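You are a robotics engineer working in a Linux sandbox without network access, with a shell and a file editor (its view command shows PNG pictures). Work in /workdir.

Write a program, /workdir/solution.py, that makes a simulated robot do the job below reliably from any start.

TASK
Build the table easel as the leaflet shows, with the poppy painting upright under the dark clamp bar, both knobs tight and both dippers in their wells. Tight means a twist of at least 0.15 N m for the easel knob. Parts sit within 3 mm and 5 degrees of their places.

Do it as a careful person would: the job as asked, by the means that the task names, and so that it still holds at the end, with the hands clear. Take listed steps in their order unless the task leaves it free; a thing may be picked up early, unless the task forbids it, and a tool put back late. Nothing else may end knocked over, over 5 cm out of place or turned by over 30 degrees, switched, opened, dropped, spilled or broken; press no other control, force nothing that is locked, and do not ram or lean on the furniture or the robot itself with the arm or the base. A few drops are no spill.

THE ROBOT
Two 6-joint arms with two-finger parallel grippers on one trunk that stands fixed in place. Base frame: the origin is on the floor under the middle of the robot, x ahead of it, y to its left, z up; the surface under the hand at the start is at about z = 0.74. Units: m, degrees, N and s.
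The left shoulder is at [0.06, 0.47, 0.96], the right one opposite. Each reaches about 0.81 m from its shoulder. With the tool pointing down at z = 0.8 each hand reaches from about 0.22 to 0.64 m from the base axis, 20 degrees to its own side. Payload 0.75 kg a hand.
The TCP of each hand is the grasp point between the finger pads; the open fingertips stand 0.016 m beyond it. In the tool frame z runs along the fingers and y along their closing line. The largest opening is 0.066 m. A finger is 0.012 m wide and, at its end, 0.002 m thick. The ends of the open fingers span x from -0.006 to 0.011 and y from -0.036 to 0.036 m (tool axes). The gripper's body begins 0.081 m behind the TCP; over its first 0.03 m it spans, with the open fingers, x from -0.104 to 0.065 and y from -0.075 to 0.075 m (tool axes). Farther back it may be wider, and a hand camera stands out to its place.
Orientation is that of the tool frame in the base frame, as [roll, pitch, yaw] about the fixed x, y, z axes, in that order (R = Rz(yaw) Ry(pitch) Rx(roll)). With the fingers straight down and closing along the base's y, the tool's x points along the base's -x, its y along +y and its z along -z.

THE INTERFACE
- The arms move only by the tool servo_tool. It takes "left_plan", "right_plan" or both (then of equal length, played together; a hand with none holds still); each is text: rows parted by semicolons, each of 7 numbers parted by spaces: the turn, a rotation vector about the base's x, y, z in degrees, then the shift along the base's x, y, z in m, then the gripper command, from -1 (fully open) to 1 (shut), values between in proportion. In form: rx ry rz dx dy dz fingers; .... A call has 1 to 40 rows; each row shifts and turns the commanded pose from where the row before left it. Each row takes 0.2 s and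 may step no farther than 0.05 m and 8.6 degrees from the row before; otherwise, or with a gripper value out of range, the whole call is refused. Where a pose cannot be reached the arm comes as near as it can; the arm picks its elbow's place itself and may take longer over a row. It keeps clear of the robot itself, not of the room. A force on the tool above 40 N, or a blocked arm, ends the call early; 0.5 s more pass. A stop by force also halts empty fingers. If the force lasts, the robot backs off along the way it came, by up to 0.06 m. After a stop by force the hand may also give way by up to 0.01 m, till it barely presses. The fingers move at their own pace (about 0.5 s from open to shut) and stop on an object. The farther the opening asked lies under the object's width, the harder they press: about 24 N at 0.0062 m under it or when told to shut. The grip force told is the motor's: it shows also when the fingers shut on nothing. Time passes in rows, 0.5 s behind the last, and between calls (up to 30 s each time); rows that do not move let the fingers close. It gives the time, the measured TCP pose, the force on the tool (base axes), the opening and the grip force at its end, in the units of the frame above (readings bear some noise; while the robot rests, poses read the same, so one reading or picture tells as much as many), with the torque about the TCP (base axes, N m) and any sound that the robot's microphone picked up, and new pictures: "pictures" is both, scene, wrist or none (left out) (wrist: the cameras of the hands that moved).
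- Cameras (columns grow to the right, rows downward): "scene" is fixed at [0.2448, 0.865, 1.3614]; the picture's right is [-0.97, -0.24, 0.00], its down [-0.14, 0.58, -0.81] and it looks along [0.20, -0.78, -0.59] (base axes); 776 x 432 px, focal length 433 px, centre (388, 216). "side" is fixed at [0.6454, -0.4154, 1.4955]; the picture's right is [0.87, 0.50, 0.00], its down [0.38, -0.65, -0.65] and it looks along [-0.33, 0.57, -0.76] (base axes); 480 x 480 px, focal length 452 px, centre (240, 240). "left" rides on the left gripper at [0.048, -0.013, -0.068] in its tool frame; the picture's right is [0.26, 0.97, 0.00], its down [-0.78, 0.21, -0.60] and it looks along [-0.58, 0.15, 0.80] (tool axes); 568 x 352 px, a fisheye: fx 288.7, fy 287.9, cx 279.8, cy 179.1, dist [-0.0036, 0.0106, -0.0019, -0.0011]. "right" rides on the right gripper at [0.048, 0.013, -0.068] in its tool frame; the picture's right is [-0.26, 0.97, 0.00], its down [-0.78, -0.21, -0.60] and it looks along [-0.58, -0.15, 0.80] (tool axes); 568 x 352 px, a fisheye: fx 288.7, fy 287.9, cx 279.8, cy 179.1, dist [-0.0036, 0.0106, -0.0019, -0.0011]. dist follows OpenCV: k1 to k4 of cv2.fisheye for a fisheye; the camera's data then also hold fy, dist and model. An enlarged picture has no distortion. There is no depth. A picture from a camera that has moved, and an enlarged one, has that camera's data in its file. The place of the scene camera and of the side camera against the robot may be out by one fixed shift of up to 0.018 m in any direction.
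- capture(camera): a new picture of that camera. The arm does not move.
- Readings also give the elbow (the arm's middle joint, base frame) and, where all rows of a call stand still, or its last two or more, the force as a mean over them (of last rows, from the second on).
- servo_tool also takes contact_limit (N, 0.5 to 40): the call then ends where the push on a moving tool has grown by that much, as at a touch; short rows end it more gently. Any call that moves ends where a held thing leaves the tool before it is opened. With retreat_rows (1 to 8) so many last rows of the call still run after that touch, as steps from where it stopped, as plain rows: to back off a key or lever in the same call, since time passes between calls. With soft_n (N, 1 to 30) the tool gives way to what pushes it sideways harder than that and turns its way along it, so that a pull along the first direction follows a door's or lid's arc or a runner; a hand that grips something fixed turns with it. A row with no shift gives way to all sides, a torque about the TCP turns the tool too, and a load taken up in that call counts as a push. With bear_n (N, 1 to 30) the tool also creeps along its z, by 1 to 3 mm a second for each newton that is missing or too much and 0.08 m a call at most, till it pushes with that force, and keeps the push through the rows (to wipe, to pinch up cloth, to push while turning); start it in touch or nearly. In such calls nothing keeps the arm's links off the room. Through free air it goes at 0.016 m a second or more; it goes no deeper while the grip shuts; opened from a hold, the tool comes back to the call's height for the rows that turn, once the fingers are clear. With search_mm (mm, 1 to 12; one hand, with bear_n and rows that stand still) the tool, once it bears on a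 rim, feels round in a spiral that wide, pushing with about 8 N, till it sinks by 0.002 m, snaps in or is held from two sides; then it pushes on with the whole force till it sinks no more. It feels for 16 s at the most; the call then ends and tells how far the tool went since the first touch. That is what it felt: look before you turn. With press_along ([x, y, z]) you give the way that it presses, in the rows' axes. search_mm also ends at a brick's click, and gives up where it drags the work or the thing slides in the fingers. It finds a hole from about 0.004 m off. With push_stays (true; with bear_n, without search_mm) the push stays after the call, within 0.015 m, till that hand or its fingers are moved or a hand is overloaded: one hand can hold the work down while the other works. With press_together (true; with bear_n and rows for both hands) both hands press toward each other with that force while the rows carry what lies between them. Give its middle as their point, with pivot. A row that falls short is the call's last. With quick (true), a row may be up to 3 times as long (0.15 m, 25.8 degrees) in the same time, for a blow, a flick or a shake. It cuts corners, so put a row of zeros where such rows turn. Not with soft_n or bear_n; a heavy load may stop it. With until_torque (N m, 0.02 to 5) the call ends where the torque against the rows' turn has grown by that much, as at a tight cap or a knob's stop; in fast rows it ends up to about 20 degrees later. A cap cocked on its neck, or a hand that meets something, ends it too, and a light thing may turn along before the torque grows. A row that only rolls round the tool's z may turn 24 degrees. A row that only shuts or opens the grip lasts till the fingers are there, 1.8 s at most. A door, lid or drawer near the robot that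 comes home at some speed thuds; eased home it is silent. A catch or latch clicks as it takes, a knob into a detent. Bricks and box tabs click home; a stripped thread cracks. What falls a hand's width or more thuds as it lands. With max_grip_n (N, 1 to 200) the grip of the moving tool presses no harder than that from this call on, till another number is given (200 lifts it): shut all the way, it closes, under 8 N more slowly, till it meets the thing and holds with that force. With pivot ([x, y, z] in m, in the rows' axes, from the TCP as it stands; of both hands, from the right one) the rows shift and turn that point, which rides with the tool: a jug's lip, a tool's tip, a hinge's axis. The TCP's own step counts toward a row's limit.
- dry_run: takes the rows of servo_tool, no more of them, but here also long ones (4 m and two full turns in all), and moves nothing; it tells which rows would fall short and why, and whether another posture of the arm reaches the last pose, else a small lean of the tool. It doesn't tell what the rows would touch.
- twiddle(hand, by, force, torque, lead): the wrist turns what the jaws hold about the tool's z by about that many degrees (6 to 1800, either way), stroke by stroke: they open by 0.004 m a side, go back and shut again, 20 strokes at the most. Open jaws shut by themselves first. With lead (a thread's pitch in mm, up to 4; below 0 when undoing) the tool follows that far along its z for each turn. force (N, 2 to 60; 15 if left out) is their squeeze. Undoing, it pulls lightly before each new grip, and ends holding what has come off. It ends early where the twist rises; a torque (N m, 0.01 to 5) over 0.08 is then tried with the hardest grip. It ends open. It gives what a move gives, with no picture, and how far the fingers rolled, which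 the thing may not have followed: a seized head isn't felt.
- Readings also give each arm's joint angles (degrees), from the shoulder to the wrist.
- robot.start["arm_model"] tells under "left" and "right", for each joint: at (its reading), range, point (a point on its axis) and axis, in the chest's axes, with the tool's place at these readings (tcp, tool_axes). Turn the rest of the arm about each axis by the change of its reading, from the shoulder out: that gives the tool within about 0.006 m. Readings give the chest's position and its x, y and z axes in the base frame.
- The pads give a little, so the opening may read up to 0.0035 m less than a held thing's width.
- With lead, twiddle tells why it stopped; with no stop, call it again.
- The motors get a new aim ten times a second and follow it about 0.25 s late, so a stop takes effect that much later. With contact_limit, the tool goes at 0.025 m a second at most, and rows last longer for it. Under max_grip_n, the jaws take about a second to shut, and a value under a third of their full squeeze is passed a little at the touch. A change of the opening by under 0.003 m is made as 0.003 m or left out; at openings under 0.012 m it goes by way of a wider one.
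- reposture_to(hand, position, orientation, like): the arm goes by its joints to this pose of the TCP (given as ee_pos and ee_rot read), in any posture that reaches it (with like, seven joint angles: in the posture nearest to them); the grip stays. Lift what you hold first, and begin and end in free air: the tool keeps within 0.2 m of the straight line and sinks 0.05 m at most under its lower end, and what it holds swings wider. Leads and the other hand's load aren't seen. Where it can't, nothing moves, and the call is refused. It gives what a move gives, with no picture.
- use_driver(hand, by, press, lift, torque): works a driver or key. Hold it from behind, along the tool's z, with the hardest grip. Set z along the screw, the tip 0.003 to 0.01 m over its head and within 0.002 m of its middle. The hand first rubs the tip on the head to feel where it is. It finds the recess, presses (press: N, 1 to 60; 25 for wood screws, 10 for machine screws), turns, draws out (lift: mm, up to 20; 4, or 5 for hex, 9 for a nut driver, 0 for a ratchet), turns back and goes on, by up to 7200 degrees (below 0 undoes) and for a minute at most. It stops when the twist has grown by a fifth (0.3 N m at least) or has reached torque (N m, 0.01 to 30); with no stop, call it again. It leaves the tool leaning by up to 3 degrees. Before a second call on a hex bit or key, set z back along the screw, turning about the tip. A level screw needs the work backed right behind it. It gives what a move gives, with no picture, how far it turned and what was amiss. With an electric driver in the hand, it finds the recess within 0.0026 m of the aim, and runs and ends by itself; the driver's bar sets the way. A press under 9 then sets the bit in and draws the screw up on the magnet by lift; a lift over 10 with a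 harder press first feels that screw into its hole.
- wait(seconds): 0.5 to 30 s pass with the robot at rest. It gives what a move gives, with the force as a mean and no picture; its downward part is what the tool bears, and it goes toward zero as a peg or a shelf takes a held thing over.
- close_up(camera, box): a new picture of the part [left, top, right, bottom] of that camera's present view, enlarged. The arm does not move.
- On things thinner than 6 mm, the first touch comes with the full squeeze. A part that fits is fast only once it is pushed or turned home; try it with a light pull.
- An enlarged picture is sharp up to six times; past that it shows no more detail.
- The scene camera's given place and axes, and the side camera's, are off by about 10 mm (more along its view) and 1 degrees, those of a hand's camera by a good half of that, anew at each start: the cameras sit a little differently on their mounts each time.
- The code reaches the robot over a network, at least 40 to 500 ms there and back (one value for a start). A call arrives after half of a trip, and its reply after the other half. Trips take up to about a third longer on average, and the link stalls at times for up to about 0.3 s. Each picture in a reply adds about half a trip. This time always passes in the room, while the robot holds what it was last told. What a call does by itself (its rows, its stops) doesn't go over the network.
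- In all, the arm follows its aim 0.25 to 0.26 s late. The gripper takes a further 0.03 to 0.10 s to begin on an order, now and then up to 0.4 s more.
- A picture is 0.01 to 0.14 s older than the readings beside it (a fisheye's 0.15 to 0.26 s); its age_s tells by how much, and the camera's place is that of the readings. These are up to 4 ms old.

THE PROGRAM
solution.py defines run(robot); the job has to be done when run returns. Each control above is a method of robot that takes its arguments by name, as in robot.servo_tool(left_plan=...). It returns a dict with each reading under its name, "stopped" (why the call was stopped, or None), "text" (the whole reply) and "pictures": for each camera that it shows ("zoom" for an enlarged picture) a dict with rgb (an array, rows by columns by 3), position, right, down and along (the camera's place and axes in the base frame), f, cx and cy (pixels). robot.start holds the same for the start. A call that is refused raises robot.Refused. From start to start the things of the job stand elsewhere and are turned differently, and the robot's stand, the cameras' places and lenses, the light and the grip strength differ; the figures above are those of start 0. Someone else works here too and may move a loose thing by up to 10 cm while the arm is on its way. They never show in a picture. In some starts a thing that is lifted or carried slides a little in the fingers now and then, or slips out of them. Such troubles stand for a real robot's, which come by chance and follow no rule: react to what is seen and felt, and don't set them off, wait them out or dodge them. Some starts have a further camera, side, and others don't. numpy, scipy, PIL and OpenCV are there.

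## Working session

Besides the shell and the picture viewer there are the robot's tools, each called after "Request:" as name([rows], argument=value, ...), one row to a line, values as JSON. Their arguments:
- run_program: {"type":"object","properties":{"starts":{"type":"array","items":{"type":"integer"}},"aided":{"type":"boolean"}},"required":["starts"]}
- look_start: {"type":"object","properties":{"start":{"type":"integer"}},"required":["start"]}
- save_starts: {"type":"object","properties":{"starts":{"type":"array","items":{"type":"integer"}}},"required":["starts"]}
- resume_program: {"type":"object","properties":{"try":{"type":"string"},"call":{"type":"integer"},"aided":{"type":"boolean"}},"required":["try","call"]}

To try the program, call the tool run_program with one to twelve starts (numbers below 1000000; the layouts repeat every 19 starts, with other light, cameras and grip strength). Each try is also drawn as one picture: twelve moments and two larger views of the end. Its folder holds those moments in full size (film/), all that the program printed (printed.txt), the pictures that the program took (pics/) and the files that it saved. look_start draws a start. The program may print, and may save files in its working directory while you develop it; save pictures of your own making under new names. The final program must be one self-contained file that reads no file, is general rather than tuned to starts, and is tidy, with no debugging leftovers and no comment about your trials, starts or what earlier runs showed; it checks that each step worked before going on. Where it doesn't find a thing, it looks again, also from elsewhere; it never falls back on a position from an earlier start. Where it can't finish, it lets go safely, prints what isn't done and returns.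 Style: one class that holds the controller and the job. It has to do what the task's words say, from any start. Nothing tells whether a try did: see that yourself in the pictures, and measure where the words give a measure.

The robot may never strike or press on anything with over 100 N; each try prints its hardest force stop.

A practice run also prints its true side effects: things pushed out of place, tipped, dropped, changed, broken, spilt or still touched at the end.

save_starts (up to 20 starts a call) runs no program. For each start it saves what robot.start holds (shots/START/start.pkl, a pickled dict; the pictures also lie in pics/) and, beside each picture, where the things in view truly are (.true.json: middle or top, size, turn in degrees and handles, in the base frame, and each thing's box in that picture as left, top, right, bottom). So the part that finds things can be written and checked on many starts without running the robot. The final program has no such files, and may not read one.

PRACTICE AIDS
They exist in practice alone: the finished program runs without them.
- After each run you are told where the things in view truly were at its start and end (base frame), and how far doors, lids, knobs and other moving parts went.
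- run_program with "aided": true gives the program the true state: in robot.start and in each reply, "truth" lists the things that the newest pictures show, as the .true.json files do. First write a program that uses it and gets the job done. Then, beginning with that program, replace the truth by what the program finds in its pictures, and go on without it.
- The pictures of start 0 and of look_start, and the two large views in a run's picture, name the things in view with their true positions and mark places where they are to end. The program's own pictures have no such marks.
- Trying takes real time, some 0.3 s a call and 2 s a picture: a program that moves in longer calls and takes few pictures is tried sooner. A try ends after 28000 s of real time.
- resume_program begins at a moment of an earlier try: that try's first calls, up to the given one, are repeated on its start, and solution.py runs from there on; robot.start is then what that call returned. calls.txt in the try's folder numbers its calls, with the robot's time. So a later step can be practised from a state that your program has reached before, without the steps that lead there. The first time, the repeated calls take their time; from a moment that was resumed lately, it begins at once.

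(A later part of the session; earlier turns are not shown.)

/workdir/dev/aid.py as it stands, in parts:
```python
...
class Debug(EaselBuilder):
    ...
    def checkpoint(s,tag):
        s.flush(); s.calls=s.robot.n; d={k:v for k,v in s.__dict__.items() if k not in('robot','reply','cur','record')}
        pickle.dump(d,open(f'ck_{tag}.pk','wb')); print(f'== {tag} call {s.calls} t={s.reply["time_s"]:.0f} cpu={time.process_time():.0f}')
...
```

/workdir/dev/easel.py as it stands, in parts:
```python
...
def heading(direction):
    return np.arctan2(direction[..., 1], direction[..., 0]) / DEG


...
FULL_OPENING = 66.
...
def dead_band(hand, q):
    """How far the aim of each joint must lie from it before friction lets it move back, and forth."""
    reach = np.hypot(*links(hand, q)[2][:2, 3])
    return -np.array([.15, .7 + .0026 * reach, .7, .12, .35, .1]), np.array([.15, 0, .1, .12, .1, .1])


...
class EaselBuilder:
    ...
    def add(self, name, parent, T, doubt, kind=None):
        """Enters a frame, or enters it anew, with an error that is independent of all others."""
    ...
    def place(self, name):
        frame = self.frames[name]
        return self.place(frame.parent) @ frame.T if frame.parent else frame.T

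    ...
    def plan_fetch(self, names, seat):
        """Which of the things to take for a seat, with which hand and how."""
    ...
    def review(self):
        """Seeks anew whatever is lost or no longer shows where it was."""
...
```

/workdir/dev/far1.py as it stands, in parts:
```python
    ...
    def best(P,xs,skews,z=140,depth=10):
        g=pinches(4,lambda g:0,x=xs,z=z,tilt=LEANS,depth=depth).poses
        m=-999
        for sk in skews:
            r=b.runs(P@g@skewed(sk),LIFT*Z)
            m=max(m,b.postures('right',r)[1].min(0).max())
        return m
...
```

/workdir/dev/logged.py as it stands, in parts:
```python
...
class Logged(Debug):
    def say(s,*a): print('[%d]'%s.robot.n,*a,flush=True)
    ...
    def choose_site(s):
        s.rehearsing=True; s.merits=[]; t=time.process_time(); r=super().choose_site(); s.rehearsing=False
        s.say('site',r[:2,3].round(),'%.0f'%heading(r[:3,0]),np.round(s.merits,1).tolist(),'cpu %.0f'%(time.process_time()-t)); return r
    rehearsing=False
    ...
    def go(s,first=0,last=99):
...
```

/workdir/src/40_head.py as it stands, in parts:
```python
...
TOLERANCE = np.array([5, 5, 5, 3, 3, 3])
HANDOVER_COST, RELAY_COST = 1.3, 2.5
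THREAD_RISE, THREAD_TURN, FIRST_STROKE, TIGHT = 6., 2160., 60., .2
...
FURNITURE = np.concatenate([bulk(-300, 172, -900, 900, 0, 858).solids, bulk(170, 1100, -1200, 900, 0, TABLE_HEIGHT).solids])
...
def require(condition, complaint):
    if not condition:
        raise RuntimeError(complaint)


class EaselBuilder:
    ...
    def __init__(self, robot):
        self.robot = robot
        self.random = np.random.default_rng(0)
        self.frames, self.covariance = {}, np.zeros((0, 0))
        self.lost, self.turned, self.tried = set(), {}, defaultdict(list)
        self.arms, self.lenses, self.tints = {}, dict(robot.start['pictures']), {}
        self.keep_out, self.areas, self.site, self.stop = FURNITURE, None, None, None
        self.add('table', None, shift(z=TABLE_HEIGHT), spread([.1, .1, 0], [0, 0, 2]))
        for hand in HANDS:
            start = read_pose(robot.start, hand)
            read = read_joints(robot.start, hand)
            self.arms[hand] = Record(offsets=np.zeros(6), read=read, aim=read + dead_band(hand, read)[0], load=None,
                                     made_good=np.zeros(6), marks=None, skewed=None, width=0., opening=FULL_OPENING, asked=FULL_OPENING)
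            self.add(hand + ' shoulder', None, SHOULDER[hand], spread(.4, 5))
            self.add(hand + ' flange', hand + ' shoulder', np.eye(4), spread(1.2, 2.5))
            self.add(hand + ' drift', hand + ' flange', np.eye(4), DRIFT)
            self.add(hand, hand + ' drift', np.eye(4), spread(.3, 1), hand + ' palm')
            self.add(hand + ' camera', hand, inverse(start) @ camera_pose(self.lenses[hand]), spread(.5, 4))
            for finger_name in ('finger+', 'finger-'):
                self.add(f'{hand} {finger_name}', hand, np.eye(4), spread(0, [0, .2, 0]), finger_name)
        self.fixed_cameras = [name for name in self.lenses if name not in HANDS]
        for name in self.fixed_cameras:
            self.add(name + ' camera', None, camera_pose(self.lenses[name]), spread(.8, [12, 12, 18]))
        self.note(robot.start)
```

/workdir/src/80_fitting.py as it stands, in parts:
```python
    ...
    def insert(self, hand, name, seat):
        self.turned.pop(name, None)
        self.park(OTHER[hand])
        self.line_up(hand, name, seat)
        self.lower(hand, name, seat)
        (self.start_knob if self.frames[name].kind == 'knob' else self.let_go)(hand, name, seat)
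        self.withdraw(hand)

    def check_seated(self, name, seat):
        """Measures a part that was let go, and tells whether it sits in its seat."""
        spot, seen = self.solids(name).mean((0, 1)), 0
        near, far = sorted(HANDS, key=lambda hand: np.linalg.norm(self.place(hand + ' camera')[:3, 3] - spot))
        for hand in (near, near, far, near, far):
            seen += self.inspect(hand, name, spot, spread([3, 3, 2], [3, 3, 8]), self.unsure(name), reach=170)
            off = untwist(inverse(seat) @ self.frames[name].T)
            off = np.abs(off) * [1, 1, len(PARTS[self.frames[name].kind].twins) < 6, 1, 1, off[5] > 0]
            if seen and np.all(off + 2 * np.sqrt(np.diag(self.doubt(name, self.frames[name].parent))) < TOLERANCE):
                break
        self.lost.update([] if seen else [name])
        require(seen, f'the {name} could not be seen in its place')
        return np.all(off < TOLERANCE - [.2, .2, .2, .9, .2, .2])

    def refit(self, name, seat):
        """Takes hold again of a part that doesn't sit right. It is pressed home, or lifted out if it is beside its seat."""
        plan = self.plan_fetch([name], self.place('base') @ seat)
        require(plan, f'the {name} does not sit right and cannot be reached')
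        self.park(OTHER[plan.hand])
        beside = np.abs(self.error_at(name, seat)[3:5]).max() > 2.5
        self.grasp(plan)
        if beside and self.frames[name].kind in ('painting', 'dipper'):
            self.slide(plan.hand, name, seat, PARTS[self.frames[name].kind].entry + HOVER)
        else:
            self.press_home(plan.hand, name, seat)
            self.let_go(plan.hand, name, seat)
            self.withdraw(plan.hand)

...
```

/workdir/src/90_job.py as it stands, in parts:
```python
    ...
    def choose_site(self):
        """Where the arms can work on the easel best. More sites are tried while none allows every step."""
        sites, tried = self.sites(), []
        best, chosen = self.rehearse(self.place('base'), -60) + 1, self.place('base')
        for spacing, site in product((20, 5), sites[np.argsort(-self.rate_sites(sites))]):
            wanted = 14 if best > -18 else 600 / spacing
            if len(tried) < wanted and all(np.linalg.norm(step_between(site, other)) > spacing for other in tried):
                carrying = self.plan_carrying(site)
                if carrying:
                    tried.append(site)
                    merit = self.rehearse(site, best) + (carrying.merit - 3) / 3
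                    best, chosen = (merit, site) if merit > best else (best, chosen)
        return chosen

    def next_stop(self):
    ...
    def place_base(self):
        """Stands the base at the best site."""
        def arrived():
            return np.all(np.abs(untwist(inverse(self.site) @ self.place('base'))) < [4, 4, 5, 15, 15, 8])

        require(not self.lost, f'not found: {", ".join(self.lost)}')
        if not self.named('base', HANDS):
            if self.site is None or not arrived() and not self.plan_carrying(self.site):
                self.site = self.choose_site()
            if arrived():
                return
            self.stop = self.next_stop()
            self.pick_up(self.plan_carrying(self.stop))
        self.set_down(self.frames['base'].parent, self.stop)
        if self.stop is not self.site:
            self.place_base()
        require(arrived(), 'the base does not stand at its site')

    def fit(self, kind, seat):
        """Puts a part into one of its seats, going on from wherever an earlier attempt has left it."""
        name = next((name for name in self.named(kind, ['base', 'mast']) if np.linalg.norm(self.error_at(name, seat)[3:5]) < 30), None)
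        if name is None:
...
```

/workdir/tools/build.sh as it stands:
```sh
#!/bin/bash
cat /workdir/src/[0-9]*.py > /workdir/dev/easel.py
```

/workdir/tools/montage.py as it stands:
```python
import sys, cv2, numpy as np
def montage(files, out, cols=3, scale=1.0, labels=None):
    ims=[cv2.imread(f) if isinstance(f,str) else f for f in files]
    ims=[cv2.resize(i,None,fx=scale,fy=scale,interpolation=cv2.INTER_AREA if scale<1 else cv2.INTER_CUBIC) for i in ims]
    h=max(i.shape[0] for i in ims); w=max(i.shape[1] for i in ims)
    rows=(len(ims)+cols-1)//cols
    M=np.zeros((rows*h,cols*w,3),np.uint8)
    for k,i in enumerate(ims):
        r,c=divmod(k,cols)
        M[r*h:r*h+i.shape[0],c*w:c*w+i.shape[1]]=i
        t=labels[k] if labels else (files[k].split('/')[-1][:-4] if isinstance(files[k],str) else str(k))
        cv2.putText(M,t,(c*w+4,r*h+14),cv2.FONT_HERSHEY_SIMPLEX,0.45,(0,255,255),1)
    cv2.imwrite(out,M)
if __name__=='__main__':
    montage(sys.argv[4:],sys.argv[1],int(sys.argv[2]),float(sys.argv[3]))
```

View /workdir/view/m185.png

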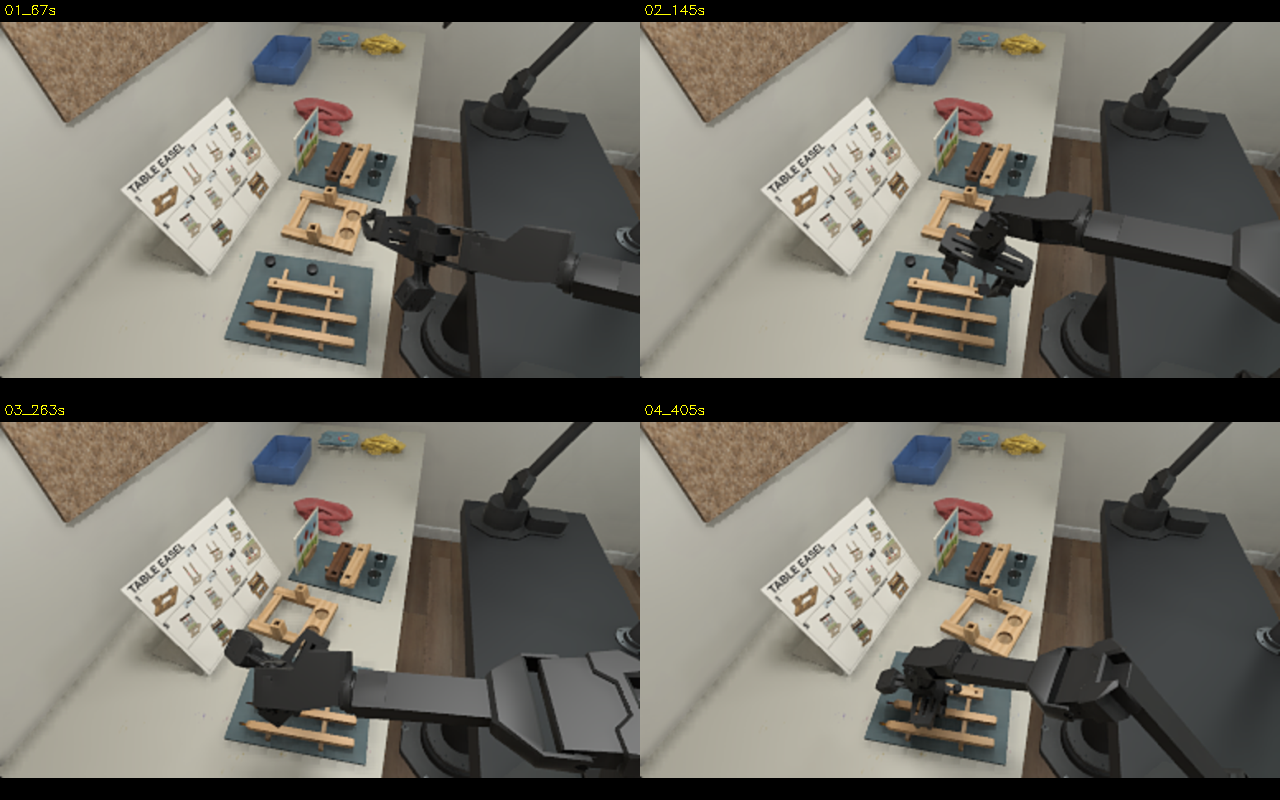

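```bash
cd /workdir; for d in runs/059_start*; do echo "$d $(grep -m1 ' site ' $d/log.txt | cut -d'[' -f3 | cut -c1-22)"; awk '/STEP 9/,/STEP 10/' $d/log.txt | grep -E "pick|lowered|seated|refit" | sed 's/| true z.*LAT/LAT/' | cut -c1-110; grep -o "LAT.*" $d/log.txt | tr '\n' ' '; echo; done
```

```text
runs/059_start152 361. 155.] -75 
[289] pick painting right skew 0 merit 2.29 [104.   0. 120.] [-0.98 -0.   -0.17]
[346]   lowered [ 0.4  0.4  0.3 -1.  -0.6  1.1] [-4.1, -3.2, 4.0]
[362]   seated True [-0.5  0.   0.  -0.6 -0.1  2. ] LAT -1.0
LAT -1.0 LAT -1.0 LAT -1.0 LAT -0.5 LAT -1.5 LAT -1.4 LAT -1.4 
runs/059_start153 440. 137.] 15 
[271] pick painting right skew 22 merit 0.56 [ 26.   0. 156.] [-0.77 -0.   -0.64]
[389]   lowered [ 0.1 -0.  -0.   0.5 -0.8  0.3] [0.0, -0.2, 8.0]
[396]   seated True [-0.2  0.  -0.1  0.6 -0.   1.3] LAT 0.0
LAT 0.0 LAT 0.1 LAT 0.0 LAT 0.7 LAT 0.7 LAT 0.5 LAT 0.5 
runs/059_start154 452. 140.] 0 
[293] pick painting right skew 22 merit 0.17 [ 27.   0. 155.] [-0.87 -0.   -0.5 ]
[447]   lowered [-0.2  0.  -0.3  1.  -0.1  0.5] [0.2, 0.1, 9.7]
[455]   seated True [-0.3 -0.  -0.1  1.2 -0.   1. ] LAT 0.1
LAT 0.1 LAT 0.1 LAT 0.2 LAT 0.1 LAT 0.0 LAT 0.1 LAT 0.2 
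runs/059_start155 432.  52.] 30 

runs/059_start156 359. -31.] 90 
[334] pick painting right skew -10 merit 2.65 [  3.  -0. 146.] [ 0.  0. -1.]
[370] pick painting right skew -10 merit 2.26 [  3.  -0. 146.] [ 0.  0. -1.]
[407] pick painting right skew -10 merit 1.88 [  3.  -0. 146.] [ 0.  0. -1.]
[443] pick painting right skew -10 merit 1.48 [  3.  -0. 146.] [ 0.  0. -1.]
[479] pick painting right skew 10 merit 1.15 [-19.   0. 145.] [ 0.17 -0.   -0.98]
[536]   lowered [ 0.6 -0.1  0.2  0.  -0.1  0.2] [0.0, 0.2, 11.2]
[543]   seated True [-0.4 -0.   0.1  0.9 -0.   0.2] LAT 2.0
LAT 2.0 LAT 2.0 LAT 2.0 LAT 1.0 LAT 2.2 LAT 2.2 LAT 2.2 
runs/059_start157 456.  71.] 0 
[381] pick painting right skew -16 merit 0.73 [ 30.  -0. 151.] [-0.77  0.   -0.64]
[515]   lowered [-0.3  0.  -0.1  0.  -2.2  0.7] [-1.3, -0.7, 10.8]
[522]   seated True [-0.1 -0.1 -0.  -0.1 -0.1  1.8] LAT -1.0
LAT -1.0 LAT 0.0 LAT 0.1 LAT 1.1 LAT 0.9 LAT 0.9 LAT 1.0 
runs/059_start158 439.  27.] 0 
[323] pick painting right skew 0 merit 1.47 [ 34.   0. 146.] [-0.87 -0.   -0.5 ]
[425]   lowered [-0.5 -0.6  0.4  0.1 -2.9  0.4] [1.7, -1.1, 11.0]
[432]   seated True [-0.1  0.1  0.  -1.5 -0.   1.3] LAT -2.0
LAT -2.0 LAT -2.0 LAT -1.0 LAT -1.0 LAT -1.4 LAT -1.3 LAT -1.3 
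runs/059_start159 372. -13.] 90 
[320] pick painting right skew -10 merit 2.38 [-12.  -0. 146.] [ 0.  0. -1.]
[407]   lowered [ 0.1 -0.   0.2 -0.3  0.2  0.1] [-0.1, 1.7, 8.0]
[417]   seated True [-0.5  0.   0.  -0.5  0.   0.6] LAT 0.8
LAT 0.8 LAT 0.8 LAT 0.9 LAT 0.8 LAT 0.0 LAT 0.1 LAT 0.1 LAT 0.1 
runs/059_start162 394. -62.] 60 
[323] pick painting right skew -10 merit 2.51 [ 17.  -0. 146.] [ 0.17  0.   -0.98]
[429]   lowered [-0.2  0.   0.   0.6 -1.3  0.5] [4.5, 8.3, 3.9]
[442]   seated True [-0.5  0.  -0.3  0.  -0.1  0.9] LAT -0.1
LAT -0.1 LAT -0.1 LAT -0.6 LAT 0.3 LAT -0.1 LAT 0.4 LAT 0.4 
runs/059_start167 441. -37.] 75 
[521] pick painting right skew -22 merit 1.46 [  1.  -0. 157.] [ 0.17  0.   -0.98]
[632]   lowered [-0.  -0.   0.2  0.5  0.2  0.6] [-5.4, 3.1, 2.4]
[642]   seated True [-0.2 -0.1  0.1  1.3  0.5  1.2] LAT 1.2
LAT 1.2 LAT 1.5 LAT 1.5 LAT 1.6 LAT 1.5 LAT 1.5 LAT 1.5 
runs/059_start169 441.   5.] 75 
[355] pick painting right skew 22 merit 0.91 [ 14.   0. 155.] [ 0.34 -0.   -0.94]
[444]   lowered [ 1.   0.   0.1  0.4  2.3 -0. ] [3.2, 4.6, 7.3]
[451]   seated True [ 0.2  0.2  0.3  0.9  0.2 -1.7] LAT -0.0
LAT -0.0 LAT 0.2 LAT 0.2 LAT 1.5 LAT 0.6 LAT 0.6 LAT 0.6 
runs/059_start174 430.  13.] 90 
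[364] pick painting right skew 22 merit 0.74 [ -5.   0. 156.] [ 0.17 -0.   -0.98]
[460]   lowered [ 0.3  0.2  0.1 -0.1  0.5  0.4] [3.3, 4.9, 9.5]
[467]   seated True [-0.4 -0.  -0.2  0.4  0.2  0.4] LAT 0.9
LAT 0.9 LAT 0.9 LAT 0.9 LAT 0.8 LAT 0.8 LAT 0.8 LAT 0.8 
```

```bash
cd /workdir; grep -h " site \[" runs/05[3-9]_start*/log.txt | cut -c1-230 | awk '{print}' | head -60
```

```text
[82] site [461.  70.] 0 [-64.7, -27.7, -27.7, -28.1, -27.9, -27.5, -10.6, -10.4, -10.9, -11.2, -11.2, -11.5, -20.2, -10.9, -12.2] cpu 63
[52] site [438.  17.] 0 [-60.3, -27.1, -27.5, -10.1, -11.0, -12.9, -10.9, -12.8, -10.7, -15.5, -20.2, -10.9, -12.5, -12.5, -30.2] cpu 136
[78] site [371. -22.] 90 [-29.1, -4.7, -5.0, -5.6, -5.6, -5.2, -5.6, -5.9, -6.4, -5.6, -5.1, -5.7, -20.5, -5.4, -20.2] cpu 101
[81] site [360.  52.] 45 [-15.9, -5.6, -5.8, -7.3, -6.1, -6.3, -6.1, -5.8, -6.1, -6.0, -6.6, -6.6, -7.4, -5.8, -20.3] cpu 88
[53] site [454. 145.] 0 [-63.6, -15.9, -12.2, -25.3, -12.6, -13.8, -25.2, -14.6, -15.0, -25.0, -14.2, -14.7, -17.0, -13.3, -14.0] cpu 137
[52] site [359. -34.] 90 [-17.7, -10.2, -9.5, -11.1, -11.0, -5.9, -7.8, -6.9, -6.1, -8.8, -20.2, -8.4, -9.7, -20.2, -20.2] cpu 90
[53] site [442. 118.] 0 [-35.1, -26.7, -11.2, -20.4, -20.2, -11.7, -11.5, -12.5, -12.1, -9.7, -10.5, -9.9, -10.1, -10.3, -9.8] cpu 56
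[54] site [395. -60.] 60 [-56.5, -24.2, -24.9, -25.6, -26.0, -24.8, -24.5, -25.1, -24.5, -25.2, -24.7, -25.0, -9.8, -11.2, -5.8] cpu 59
[55] site [368. -53.] 75 [-11.8, -5.7, -5.0, -5.7, -20.2, -5.0, -20.6, -20.2, -20.2, -5.7, -6.5, -20.3, -5.3, -6.9, -7.5] cpu 90
[54] site [467.  56.] 0 [-64.0, -11.4, -11.3, -11.8, -12.7, -30.7, -33.2, -15.7, -34.1, -33.3, -31.5, -13.0, -48.1, -25.7, -32.2] cpu 99
[76] site [438. -22.] 75 [-50.4, -8.3, -20.3, -9.2, -20.2, -20.2, -20.2, -9.1, -20.3, -20.2, -9.0, -12.2, -8.9, -26.3, -9.6] cpu 66
[54] site [303. 196.] -90 [-9.6, -20.2, -25.9, -20.2, -5.8, -6.1, -20.2, -6.0, -6.3, -6.2, -6.6, -6.2, -20.3, -6.3, -6.3] cpu 77
[52] site [359. 149.] -75 [-10.5, -10.4, -10.2, -8.7, -8.5, -9.0, -8.6, -20.2, -8.7, -9.0, -8.1, -8.2, -8.6, -8.3, -20.4] cpu 77
[54] site [442. 136.] 15 [-18.4, -20.4, -20.4, -9.1, -8.7, -8.9, -20.3, -27.4, -20.4, -9.3, -8.8, -20.4, -9.3, -9.3, -9.6] cpu 54
[55] site [450. 141.] 0 [-63.5, -12.2, -12.6, -25.1, -12.6, -13.5, -13.2, -14.4, -12.3, -15.5, -14.2, -15.1, -15.3, -14.6, -13.3] cpu 134
[174] site [449.  49.] 15 [-52.7, -27.0, -26.8, -27.4, -27.2, -26.3, -9.1, -20.2, -9.5, -9.5, -9.5, -9.6, -9.5, -11.4, -9.9] cpu 79
[75] site [372. -24.] 90 [-30.0, -6.2, -6.7, -6.2, -6.5, -20.4, -7.0, -6.2, -6.5, -20.3, -7.4, -6.5, -7.1, -20.2, -8.6] cpu 80
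[54] site [440. 105.] 0 [-36.7, -26.6, -26.8, -27.0, -11.6, -12.0, -12.5, -12.0, -12.3, -10.0, -10.3, -10.5, -10.1, -10.1, -10.4] cpu 58
[53] site [307.  65.] -90 [-11.9, -20.2, -9.8, -9.7, -20.3, -10.9, -7.9, -7.7, -20.4, -11.3, -20.2, -10.7, -8.0, -7.8, -7.9] cpu 84
[53] site [345. -55.] 75 [-12.4, -20.2, -20.5, -20.2, -20.2, -9.7, -20.2, -5.7, -5.7, -5.1, -6.0, -5.9, -5.0, -5.2, -6.3] cpu 79
[67] site [451.  43.] 0 [-64.2, -28.0, -27.1, -27.7, -28.2, -27.4, -28.3, -27.9, -10.4, -9.9, -10.3, -20.2, -11.2, -10.6, -10.2] cpu 69
[54] site [439.  58.] 0 [-64.0, -11.2, -11.2, -11.7, -12.0, -30.6, -25.1, -15.5, -25.5, -33.2, -31.4, -35.9, -32.1, -25.5, -11.7] cpu 104
[52] site [456. -20.] 0 [-66.8, -13.6, -15.4, -14.3, -16.2, -15.2, -18.2, -31.6, -33.6, -14.7, -19.3, -14.3, -14.3, -15.1, -18.3] cpu 80
[79] site [456. -22.] 0 [-59.4, -13.5, -15.2, -13.9, -14.9, -16.3, -16.8, -15.1, -16.7, -13.9, -31.6, -14.7, -33.7, -13.8, -14.4] cpu 70
[54] site [444. -24.] 75 [-30.3, -10.4, -20.3, -8.5, -9.1, -20.3, -9.0, -20.3, -20.2, -8.8, -9.8, -10.1, -13.0, -11.4, -9.3] cpu 64
[129] site [433.  52.] 30 [-53.0, -26.7, -26.5, -26.8, -26.9, -9.5, -9.2, -8.8, -9.2, -9.4, -11.3, -9.3, -9.7, -10.6, -10.4] cpu 95
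[52] site [362. -36.] 90 [-17.5, -9.6, -9.5, -10.9, -11.0, -5.8, -7.8, -7.0, -8.1, -6.1, -20.2, -9.4, -8.2, -20.2, -20.2] cpu 75
[78] site [456.  74.] 0 [-64.6, -28.1, -27.6, -28.2, -28.1, -27.6, -10.7, -10.0, -10.5, -10.6, -11.2, -11.7, -20.2, -11.2, -12.8] cpu 58
[53] site [401.   1.] -90 [-59.5, -26.7, -27.2, -27.5, -13.2, -13.2, -13.7, -13.0, -14.1, -28.1, -20.2, -14.8, -16.5, -15.4, -30.4] cpu 118
[81] site [374. -13.] 90 [-29.2, -5.2, -5.7, -5.6, -8.3, -5.9, -5.8, -5.7, -20.4, -5.6, -20.2, -6.4, -5.8, -20.2, -7.4] cpu 90
[79] site [358.  57.] 45 [-16.5, -5.8, -5.9, -7.4, -6.3, -6.2, -6.5, -6.0, -6.0, -6.3, -6.7, -6.4, -7.5, -20.2, -5.9] cpu 69
[56] site [441. 107.] 0 [-36.6, -26.6, -26.7, -26.9, -12.0, -12.3, -12.4, -12.1, -12.4, -9.9, -10.1, -10.5, -10.2, -10.2, -10.1] cpu 57
[52] site [396. -62.] 60 [-57.3, -24.6, -25.4, -25.8, -26.1, -24.8, -26.1, -25.8, -26.5, -25.0, -25.3, -24.9, -10.4, -5.7, -20.2] cpu 43
[53] site [301.  66.] -90 [-11.3, -20.2, -10.1, -9.9, -10.6, -20.3, -8.1, -7.6, -20.4, -20.2, -10.3, -10.9, -8.3, -8.1, -20.3] cpu 76
[52] site [369. -53.] 75 [-12.2, -5.9, -5.1, -5.8, -20.3, -5.2, -20.6, -20.2, -20.2, -5.8, -6.4, -20.2, -7.1, -5.4, -7.5] cpu 77
[94] site [436. -24.] 75 [-50.4, -8.5, -20.4, -9.4, -20.3, -9.2, -20.2, -20.2, -20.2, -9.1, -26.9, -9.2, -26.5, -9.8, -9.6] cpu 65
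[54] site [304. 199.] -90 [-10.0, -20.2, -25.9, -20.3, -6.0, -6.3, -6.8, -20.2, -6.4, -6.6, -6.3, -6.3, -6.4, -20.2, -6.3] cpu 62
[52] site [361. 155.] -75 [-10.8, -10.4, -10.0, -9.0, -8.6, -9.1, -8.7, -8.7, -20.3, -9.0, -8.3, -20.4, -8.4, -8.6, -8.5] cpu 66
[55] site [440. 137.] 15 [-18.1, -20.4, -20.5, -9.3, -20.3, -9.0, -8.7, -20.5, -27.4, -9.1, -8.8, -20.5, -9.3, -9.6, -9.3] cpu 45
[53] site [452. 140.] 0 [-63.5, -14.4, -12.2, -13.1, -12.7, -13.2, -13.5, -14.4, -12.5, -31.9, -25.1, -14.5, -14.9, -15.4, -25.1] cpu 103
[144] site [432.  52.] 30 [-52.7, -26.8, -26.4, -26.8, -26.8, -9.1, -8.7, -9.0, -9.3, -9.1, -27.3, -9.5, -20.3, -9.3, -27.5] cpu 77
[52] site [359. -31.] 90 [-17.6, -10.4, -9.7, -11.3, -10.8, -5.8, -7.8, -7.0, -20.2, -6.2, -8.9, -20.2, -8.5, -9.5, -20.2] cpu 71
[97] site [456.  71.] 0 [-64.6, -28.1, -27.6, -28.1, -27.9, -27.6, -10.6, -10.2, -10.8, -10.6, -11.2, -11.6, -20.2, -11.1, -13.0] cpu 46
[69] site [439.  27.] 0 [-60.4, -27.0, -27.4, -10.1, -11.0, -11.8, -13.0, -11.0, -10.8, -15.6, -20.2, -11.2, -12.9, -12.4, -30.3] cpu 100
[77] site [372. -13.] 90 [-29.1, -5.3, -5.6, -5.7, -5.9, -5.7, -5.7, -6.8, -6.0, -20.4, -20.2, -20.2, -5.8, -20.2, -5.9] cpu 64
[53] site [394. -62.] 60 [-57.6, -24.6, -25.4, -26.2, -26.0, -24.9, -26.5, -25.9, -26.5, -25.1, -25.3, -25.2, -10.6, -20.3, -6.0] cpu 44
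[142] site [441. -37.] 75 [-52.5, -7.3, -8.4, -8.2, -20.2, -25.5, -7.9, -8.0, -26.1, -20.2, -7.8, -20.2, -9.4, -20.2, -7.9] cpu 59
[54] site [441.   5.] 75 [-30.2, -27.5, -28.0, -8.2, -9.1, -20.2, -9.0, -20.3, -8.2, -20.3, -10.1, -9.9, -26.3, -9.2, -11.5] cpu 53
[135] site [430.  13.] 90 [-52.1, -12.4, -12.0, -9.7, -10.6, -20.3, -10.2, -20.5, -10.6, -10.0, -10.8, -11.1, -10.0, -10.4, -20.6] cpu 86
```

```bash
cd /workdir; python3 - <<'E'
import sys
sys.path.insert(0,'tools'); from sub import sub
sub('80_fitting.py','''        """Measures a part that was let go, and tells whether it sits in its seat."""''','''        """Measures a part that was let go, and tells whether it sits in its seat.
        The painting may still shift a little, so more is asked of it at first."""''')
sub('80_fitting.py',"""        return np.all(off < TOLERANCE - [.2, .2, .2, .9, .2, .2])
""","""        spare = max(1.4 - .4 * self.refits[name], .4) if name == 'painting' else .9
        return np.all(off < TOLERANCE - [.2, .2, .2, spare, .2, .2])
""")
sub('80_fitting.py',"""        plan = self.plan_fetch([name], self.place('base') @ seat)
        require(plan, f'the {name} does not sit""","""        self.refits[name] += 1
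        plan = self.plan_fetch([name], self.place('base') @ seat)
        require(plan, f'the {name} does not sit""")
sub('40_head.py',"self.lost, self.turned, self.tried = set(), {}, defaultdict(list)","self.lost, self.turned, self.tried, self.refits = set(), {}, defaultdict(list), defaultdict(int)")
sub('40_head.py',"self.keep_out, self.areas, self.site, self.stop = FURNITURE, None, None, None","self.keep_out, self.areas, self.site, self.site_merit, self.stop = FURNITURE, None, None, 0., None")
sub('40_head.py',"HANDOVER_COST, RELAY_COST = 1.3, 2.5","HANDOVER_COST, RELAY_COST, WORKABLE = 1.3, 2.5, -18.")
sub('90_job.py',"wanted = 14 if best > -18 else","wanted = 14 if best > WORKABLE else")
sub('90_job.py','''"""Where the arms can work on the easel best. More sites are tried while none allows every step."""''','''"""Where the arms can work on the easel best, and the merit of that. More sites are tried while none allows every step."""''')
sub('90_job.py',"""                    best, chosen = (merit, site) if merit > best else (best, chosen)
        return chosen
""","""                    best, chosen = (merit, site) if merit > best else (best, chosen)
        return chosen, best
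""")
sub('90_job.py','''"""Stands the base at the best site."""''','''"""Stands the base at the best site. If that does not allow every step, a better one may be within reach from there."""''')
sub('90_job.py',"self.site = self.choose_site()","self.site, self.site_merit = self.choose_site()")
sub('90_job.py',"""        require(arrived(), 'the base does not stand at its site')
""","""        require(arrived(), 'the base does not stand at its site')
        if self.site_merit < WORKABLE:
            self.site = None
            self.place_base()
""")
s=open('dev/logged.py').read()
s=s.replace("s.say('site',r[:2,3].round(),'%.0f'%heading(r[:3,0]),","s.say('site',r[0][:2,3].round(),'%.0f'%heading(r[0][:3,0]),'%.1f'%r[1],")
open('dev/logged.py','w').write(s)
E
tools/build.sh; python3 tools/lint.py; cp solution.py old/solution_061.py; cat > solution.py <<'E'
import sys; sys.path.insert(0,'/workdir/dev')
from logged import *
def run(robot):
    Logged(robot).go(0,5)
E
```

```text
lines 2304 longest 148
```

Request:
run_program(starts=[185], aided=true)

```text
start 185: the program ran to its end; ended at 190 s after 77 calls; force stops 0; side effects: none; picture: runs/062_start185/film.png
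truly, at the start (base frame, m): easel base middle [0.563, 0.055, 0.773], turned -94.0 degrees; easel post middle [0.544, 0.403, 0.773], turned -85.0 degrees; water dipper middle [0.452, -0.141, 0.769], turned -96.0 degrees; easel post middle [0.548, 0.353, 0.773], turned -85.0 degrees; water dipper middle [0.443, -0.231, 0.769], turned -96.0 degrees; easel ledge middle [0.52, -0.193, 0.776], turned -96.0 degrees; poppy painting middle [0.696, -0.211, 0.824], turned -96.0 degrees; easel clamp bar middle [0.578, -0.194, 0.771], turned 86.0 degrees; easel head rail middle [0.553, 0.293, 0.772], turned 5.0 degrees; easel knob middle [0.554, 0.23, 0.758], turned 115.0 degrees; easel knob middle [0.668, 0.235, 0.758], turned -85.0 degrees; easel parts board middle [0.562, -0.197, 0.759], turned -96.0 degrees; easel parts board middle [0.551, 0.313, 0.752], turned -85.0 degrees
truly, at the end (base frame, m): easel base middle [0.441, 0.058, 0.773], turned 0.0 degrees; easel post middle [0.544, 0.403, 0.773], turned -85.0 degrees; water dipper middle [0.452, -0.141, 0.769], turned -96.0 degrees; easel post middle [0.548, 0.353, 0.773], turned -85.0 degrees; water dipper middle [0.443, -0.231, 0.769], turned -96.0 degrees; easel ledge middle [0.52, -0.193, 0.776], turned -96.0 degrees; poppy painting middle [0.696, -0.211, 0.824], turned -96.0 degrees; easel clamp bar middle [0.578, -0.194, 0.771], turned 86.0 degrees; easel head rail middle [0.553, 0.293, 0.772], turned 5.0 degrees; easel knob middle [0.554, 0.23, 0.758], turned 115.0 degrees; easel knob middle [0.668, 0.235, 0.758], turned -85.0 degrees
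ALL DONE
```

```bash
cd /workdir; cat runs/062_start185/log.txt | tail -9 | cut -c1-250; sed -n 50,125p runs/061_start185/calls.txt | awk '{printf "%s %s %s | ", $1,$2,$4}'; echo; grep -n "def review" -A32 src/67_survey.py
```

```text
[52] site [440.  63.] 0 -11.8 [-64.0, -11.4, -11.8, -11.8, -12.2, -14.8, -30.7, -33.4, -25.4, -34.4, -12.4, -32.0, -35.8, -32.3, -51.3] cpu 94
[52] pick base left skew 0 merit 2.07 [-75. -28.  21.] [ 0.    0.17 -0.98]
[63]   closed [ 0.   0.1 -0.1  0.3 -0.2 -0.3] [ 0.1 -0.2 -0.1  0.1  0.1 -0.8] 31.6 33.5 marks 68
[66]   load MOVED [ 0.1  0.3 -0.1  0.   0.1 -0.8] blur 1.7 31.6
[66] set down [440.  63. 740.] 0
[69]   load kept [ 0.1  0.3 -0.1  0.   0.1 -0.8] blur 1.8 31.6
[71]       settle base True 2 made good 7.7 [-0.1 -0.2  0.1 -0.2  0.7  0.2]
== s5 call 76 t=183 cpu=157
ALL DONE
50 102.8 servo_tool | 51 104.0 wait | 52 104.3 capture | 53 110.4 servo_tool | 54 144.9 servo_tool | 55 146.2 wait | 56 146.4 capture | 57 155.0 servo_tool | 58 156.2 wait | 59 156.5 capture | 60 161.8 servo_tool | 61 167.3 servo_tool | 62 168.5 wait | 63 168.8 capture | 64 178.2 servo_tool | 65 180.7 servo_tool | 66 181.9 wait | 67 182.1 capture | 68 189.9 servo_tool | 69 221.2 servo_tool | 70 228.8 servo_tool | 71 230.1 wait | 72 230.3 capture | 73 231.7 wait | 74 231.9 close_up | 75 233.3 wait | 76 233.6 close_up | 77 234.9 servo_tool | 78 242.9 servo_tool | 79 244.2 servo_tool | 80 245.3 servo_tool | 81 246.7 wait | 82 246.9 close_up | 83 248.5 wait | 84 248.7 close_up | 85 250.3 wait | 86 250.5 close_up | 87 252.1 wait | 88 252.4 close_up | 89 253.9 wait | 90 254.1 capture | 91 255.6 wait | 92 255.8 close_up | 93 262.9 servo_tool | 94 264.1 wait | 95 264.4 capture | 96 273.6 servo_tool | 97 274.9 wait | 98 275.1 capture | 99 284.2 servo_tool | 100 286.7 servo_tool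 | 101 292.0 servo_tool | 102 293.2 wait | 103 293.4 capture | 104 302.7 servo_tool | 105 303.9 wait | 106 304.2 capture | 107 311.3 servo_tool | 108 342.6 servo_tool | 109 348.0 servo_tool | 110 349.2 wait | 111 349.4 capture | 112 351.5 servo_tool | 113 352.4 servo_tool | 114 353.6 wait | 115 353.9 capture | 116 355.7 servo_tool | 117 356.7 servo_tool | 118 357.8 servo_tool | 119 359.1 servo_tool | 120 360.3 wait | 121 360.6 capture | 122 364.7 servo_tool | 123 368.0 servo_tool | 124 369.3 wait | 125 369.5 capture | 
112:    def review(self):
113-        """Seeks anew whatever is lost or no longer shows where it was."""
114-        for hand in self.free_hands():
115-            self.stand_aside(hand)
116-        for hand, arm in self.arms.items():
117-            if arm.load:
118-                arm.marks = None
119-                self.seek_load(hand)
120-        self.nudge_easel()
121-        views, missing = self.overlook()
122-        seats = {name: self.frames[name].T for name in self.lost if self.frames[name].parent != 'table'}
123-        self.search(views, [name for name in ('base', *SOUGHT)
124-                            if name in self.lost or name in missing and self.frames[name].parent == 'table'])
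125-        for name in self.lost & set(seats):
126-            self.seat_part(name, seats[name])
127-
```

```bash
cd /workdir; cat > solution.py <<'E'
import sys; sys.path.insert(0,'/workdir/dev')
from logged import *
def run(robot):
    b=Logged(robot,'/workdir/runs/062_start185/ck_s4.pk')
    for h,a in b.arms.items():
        a.aim=a.read+np.mean(dead_band(h,a.read),0); a.asked=min(a.opening,FULL_OPENING)
    b.lost.add('base'); b.review(); b.checkpoint('r'); b.go(5,5)
E
```

```text
(no output)
```

Request:
resume_program(try="061_start185", call=107)

```text
start 185: the program ran to its end; ended at 532 s after 79 calls; force stops 0; side effects: none; picture: runs/063_start185/film.png
truly, at the start (base frame, m): easel base middle [0.563, 0.055, 0.773], turned -94.0 degrees; easel post middle [0.544, 0.403, 0.773], turned -85.0 degrees; water dipper middle [0.452, -0.141, 0.769], turned -96.0 degrees; easel post middle [0.548, 0.353, 0.773], turned -85.0 degrees; water dipper middle [0.443, -0.231, 0.769], turned -96.0 degrees; easel ledge middle [0.52, -0.193, 0.776], turned -96.0 degrees; poppy painting middle [0.696, -0.211, 0.824], turned -96.0 degrees; easel clamp bar middle [0.578, -0.194, 0.771], turned 86.0 degrees; easel head rail middle [0.553, 0.293, 0.772], turned 5.0 degrees; easel knob middle [0.554, 0.23, 0.758], turned 115.0 degrees; easel knob middle [0.668, 0.235, 0.758], turned -85.0 degrees; easel parts board middle [0.562, -0.197, 0.759], turned -96.0 degrees; easel parts board middle [0.551, 0.313, 0.752], turned -85.0 degrees
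truly, at the end (base frame, m): easel base middle [0.443, 0.057, 0.773], turned -1.0 degrees; easel post middle [0.544, 0.403, 0.773], turned -85.0 degrees; water dipper middle [0.452, -0.141, 0.769], turned -96.0 degrees; easel post middle [0.548, 0.353, 0.773], turned -85.0 degrees; water dipper middle [0.443, -0.231, 0.769], turned -96.0 degrees; easel ledge middle [0.52, -0.193, 0.776], turned -96.0 degrees; poppy painting middle [0.696, -0.211, 0.824], turned -96.0 degrees; easel clamp bar middle [0.578, -0.194, 0.771], turned 86.0 degrees; easel head rail middle [0.553, 0.293, 0.772], turned 5.0 degrees; easel knob middle [0.554, 0.23, 0.758], turned 115.0 degrees; easel knob middle [0.668, 0.235, 0.758], turned -85.0 degrees
[67] search ['base']
[67]    found base 0.74  [653.  73. 774.] up [0. 0. 1.] yaw -98 6
[81] searched; lost set()
== r call 81 t=377 cpu=10
ALL DONE
```

```bash
cd /workdir; cat runs/063_start185/log.txt | cut -c1-330; python3 tools/montage.py view/m185b.png 2 1 runs/061_start185/film/0[5-8]*.png
```

```text
[81] STEP 5 standing the base
[81] site [454.  64.] -90 -35.0 [-60.1, -34.6, -36.5, -50.3, -52.1, -51.1, -53.5, -35.5, -36.5, -51.6, -40.0, -37.7, -37.8, -50.0, -48.5, -48.4, -35.2, -35.5, -52.5, -35.1, -51.6, -55.5, -35.9, -35.8, -51.5, -48.3, -53.6, -39.3, -52.6, -54.5, -46.5, -44.5, -44.5, -48.5, -43.3, -43.5, -43.9] cpu 292
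[81] pick base left skew 0 merit 1.52 [-75. -25.  22.] [-0.    0.5  -0.87]
[92]   closed [ 0.  -0.   0.2 -1.3 -0.2 -0.2] [-0.  -0.2  0.3 -1.5  0.1 -0.1] 31.6 33.4 marks 56
[96]   load MOVED [-0.5 -0.4 -0.2 -1.8  0.  -0. ] blur 2.1 31.6
[96] set down [454.  64. 740.] -90
[99]   load MOVED [-0.9  2.4  0.1 -1.5 -0.1  1.7] blur 2.6 31.6
[101]       settle base True 2 made good 6.2 [ 0.1  0.  -0.1 -0.9 -1.1 -0.5]
[106] site [440.  65.] 0 -11.4 [-34.5, -11.2, -11.4, -24.8, -11.8, -14.4, -30.9, -25.3, -20.4, -32.2, -34.4, -25.8, -31.5, -25.7, -32.4] cpu 117
[106] pick base left skew 0 merit 2.66 [-75. -27.  22.] [ 0. -0. -1.]
[118]   closed [ 0.1 -0.2 -0.2 -0.1 -0.6  0.5] [-0.  -0.1 -0.2 -0.   0.1  0.1] 31.6 32.5 marks 63
[121]   load MOVED [ 0.   0.3 -0.2 -0.1  0.1  0.1] blur 1.7 31.6
[121] set down [440.  65. 740.] 0
[124]   load MOVED [ 1.  -3.5 -0.2  0.3  0.2  2. ] blur 2.2 31.6
== s5 call 130 t=525 cpu=425
ALL DONE
```

View /workdir/view/m185b.png

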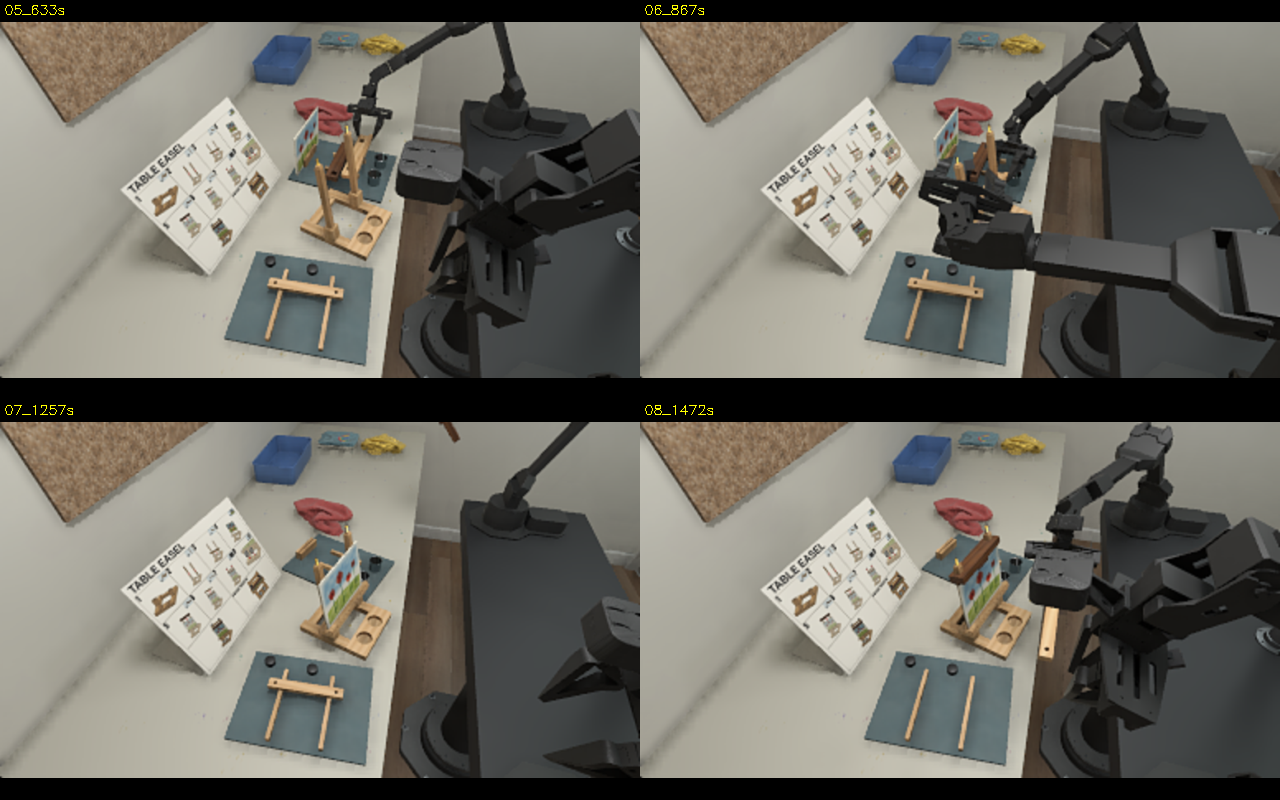

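```bash
cd /workdir; cp -r src src_bak_064; tools/build.sh; cp dev/easel.py solution.py; python3 tools/lint.py; diff old/solution_061.py solution.py
```

```text
lines 2304 longest 148
656c656
< HANDOVER_COST, RELAY_COST = 1.3, 2.5
---
> HANDOVER_COST, RELAY_COST, WORKABLE = 1.3, 2.5, -18.
678c678
<         self.lost, self.turned, self.tried = set(), {}, defaultdict(list)
---
>         self.lost, self.turned, self.tried, self.refits = set(), {}, defaultdict(list), defaultdict(int)
680c680
<         self.keep_out, self.areas, self.site, self.stop = FURNITURE, None, None, None
---
>         self.keep_out, self.areas, self.site, self.site_merit, self.stop = FURNITURE, None, None, 0., None
2042c2042,2043
<         """Measures a part that was let go, and tells whether it sits in its seat."""
---
>         """Measures a part that was let go, and tells whether it sits in its seat.
>         The painting may still shift a little, so more is asked of it at first."""
2053c2054,2055
<         return np.all(off < TOLERANCE - [.2, .2, .2, .9, .2, .2])
---
>         spare = max(1.4 - .4 * self.refits[name], .4) if name == 'painting' else .9
>         return np.all(off < TOLERANCE - [.2, .2, .2, spare, .2, .2])
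2056a2059
>         self.refits[name] += 1
2203c2206
<         """Where the arms can work on the easel best. More sites are tried while none allows every step."""
---
>         """Where the arms can work on the easel best, and the merit of that. More sites are tried while none allows every step."""
2207c2210
<             wanted = 14 if best > -18 else 600 / spacing
---
>             wanted = 14 if best > WORKABLE else 600 / spacing
2214c2217
<         return chosen
---
>         return chosen, best
2226c2229
<         """Stands the base at the best site."""
---
>         """Stands the base at the best site. If that does not allow every step, a better one may be within reach from there."""
2233c2236
<                 self.site = self.choose_site()
---
>                 self.site, self.site_merit = self.choose_site()
2241a2245,2247
>         if self.site_merit < WORKABLE:
>             self.site = None
>             self.place_base()
```

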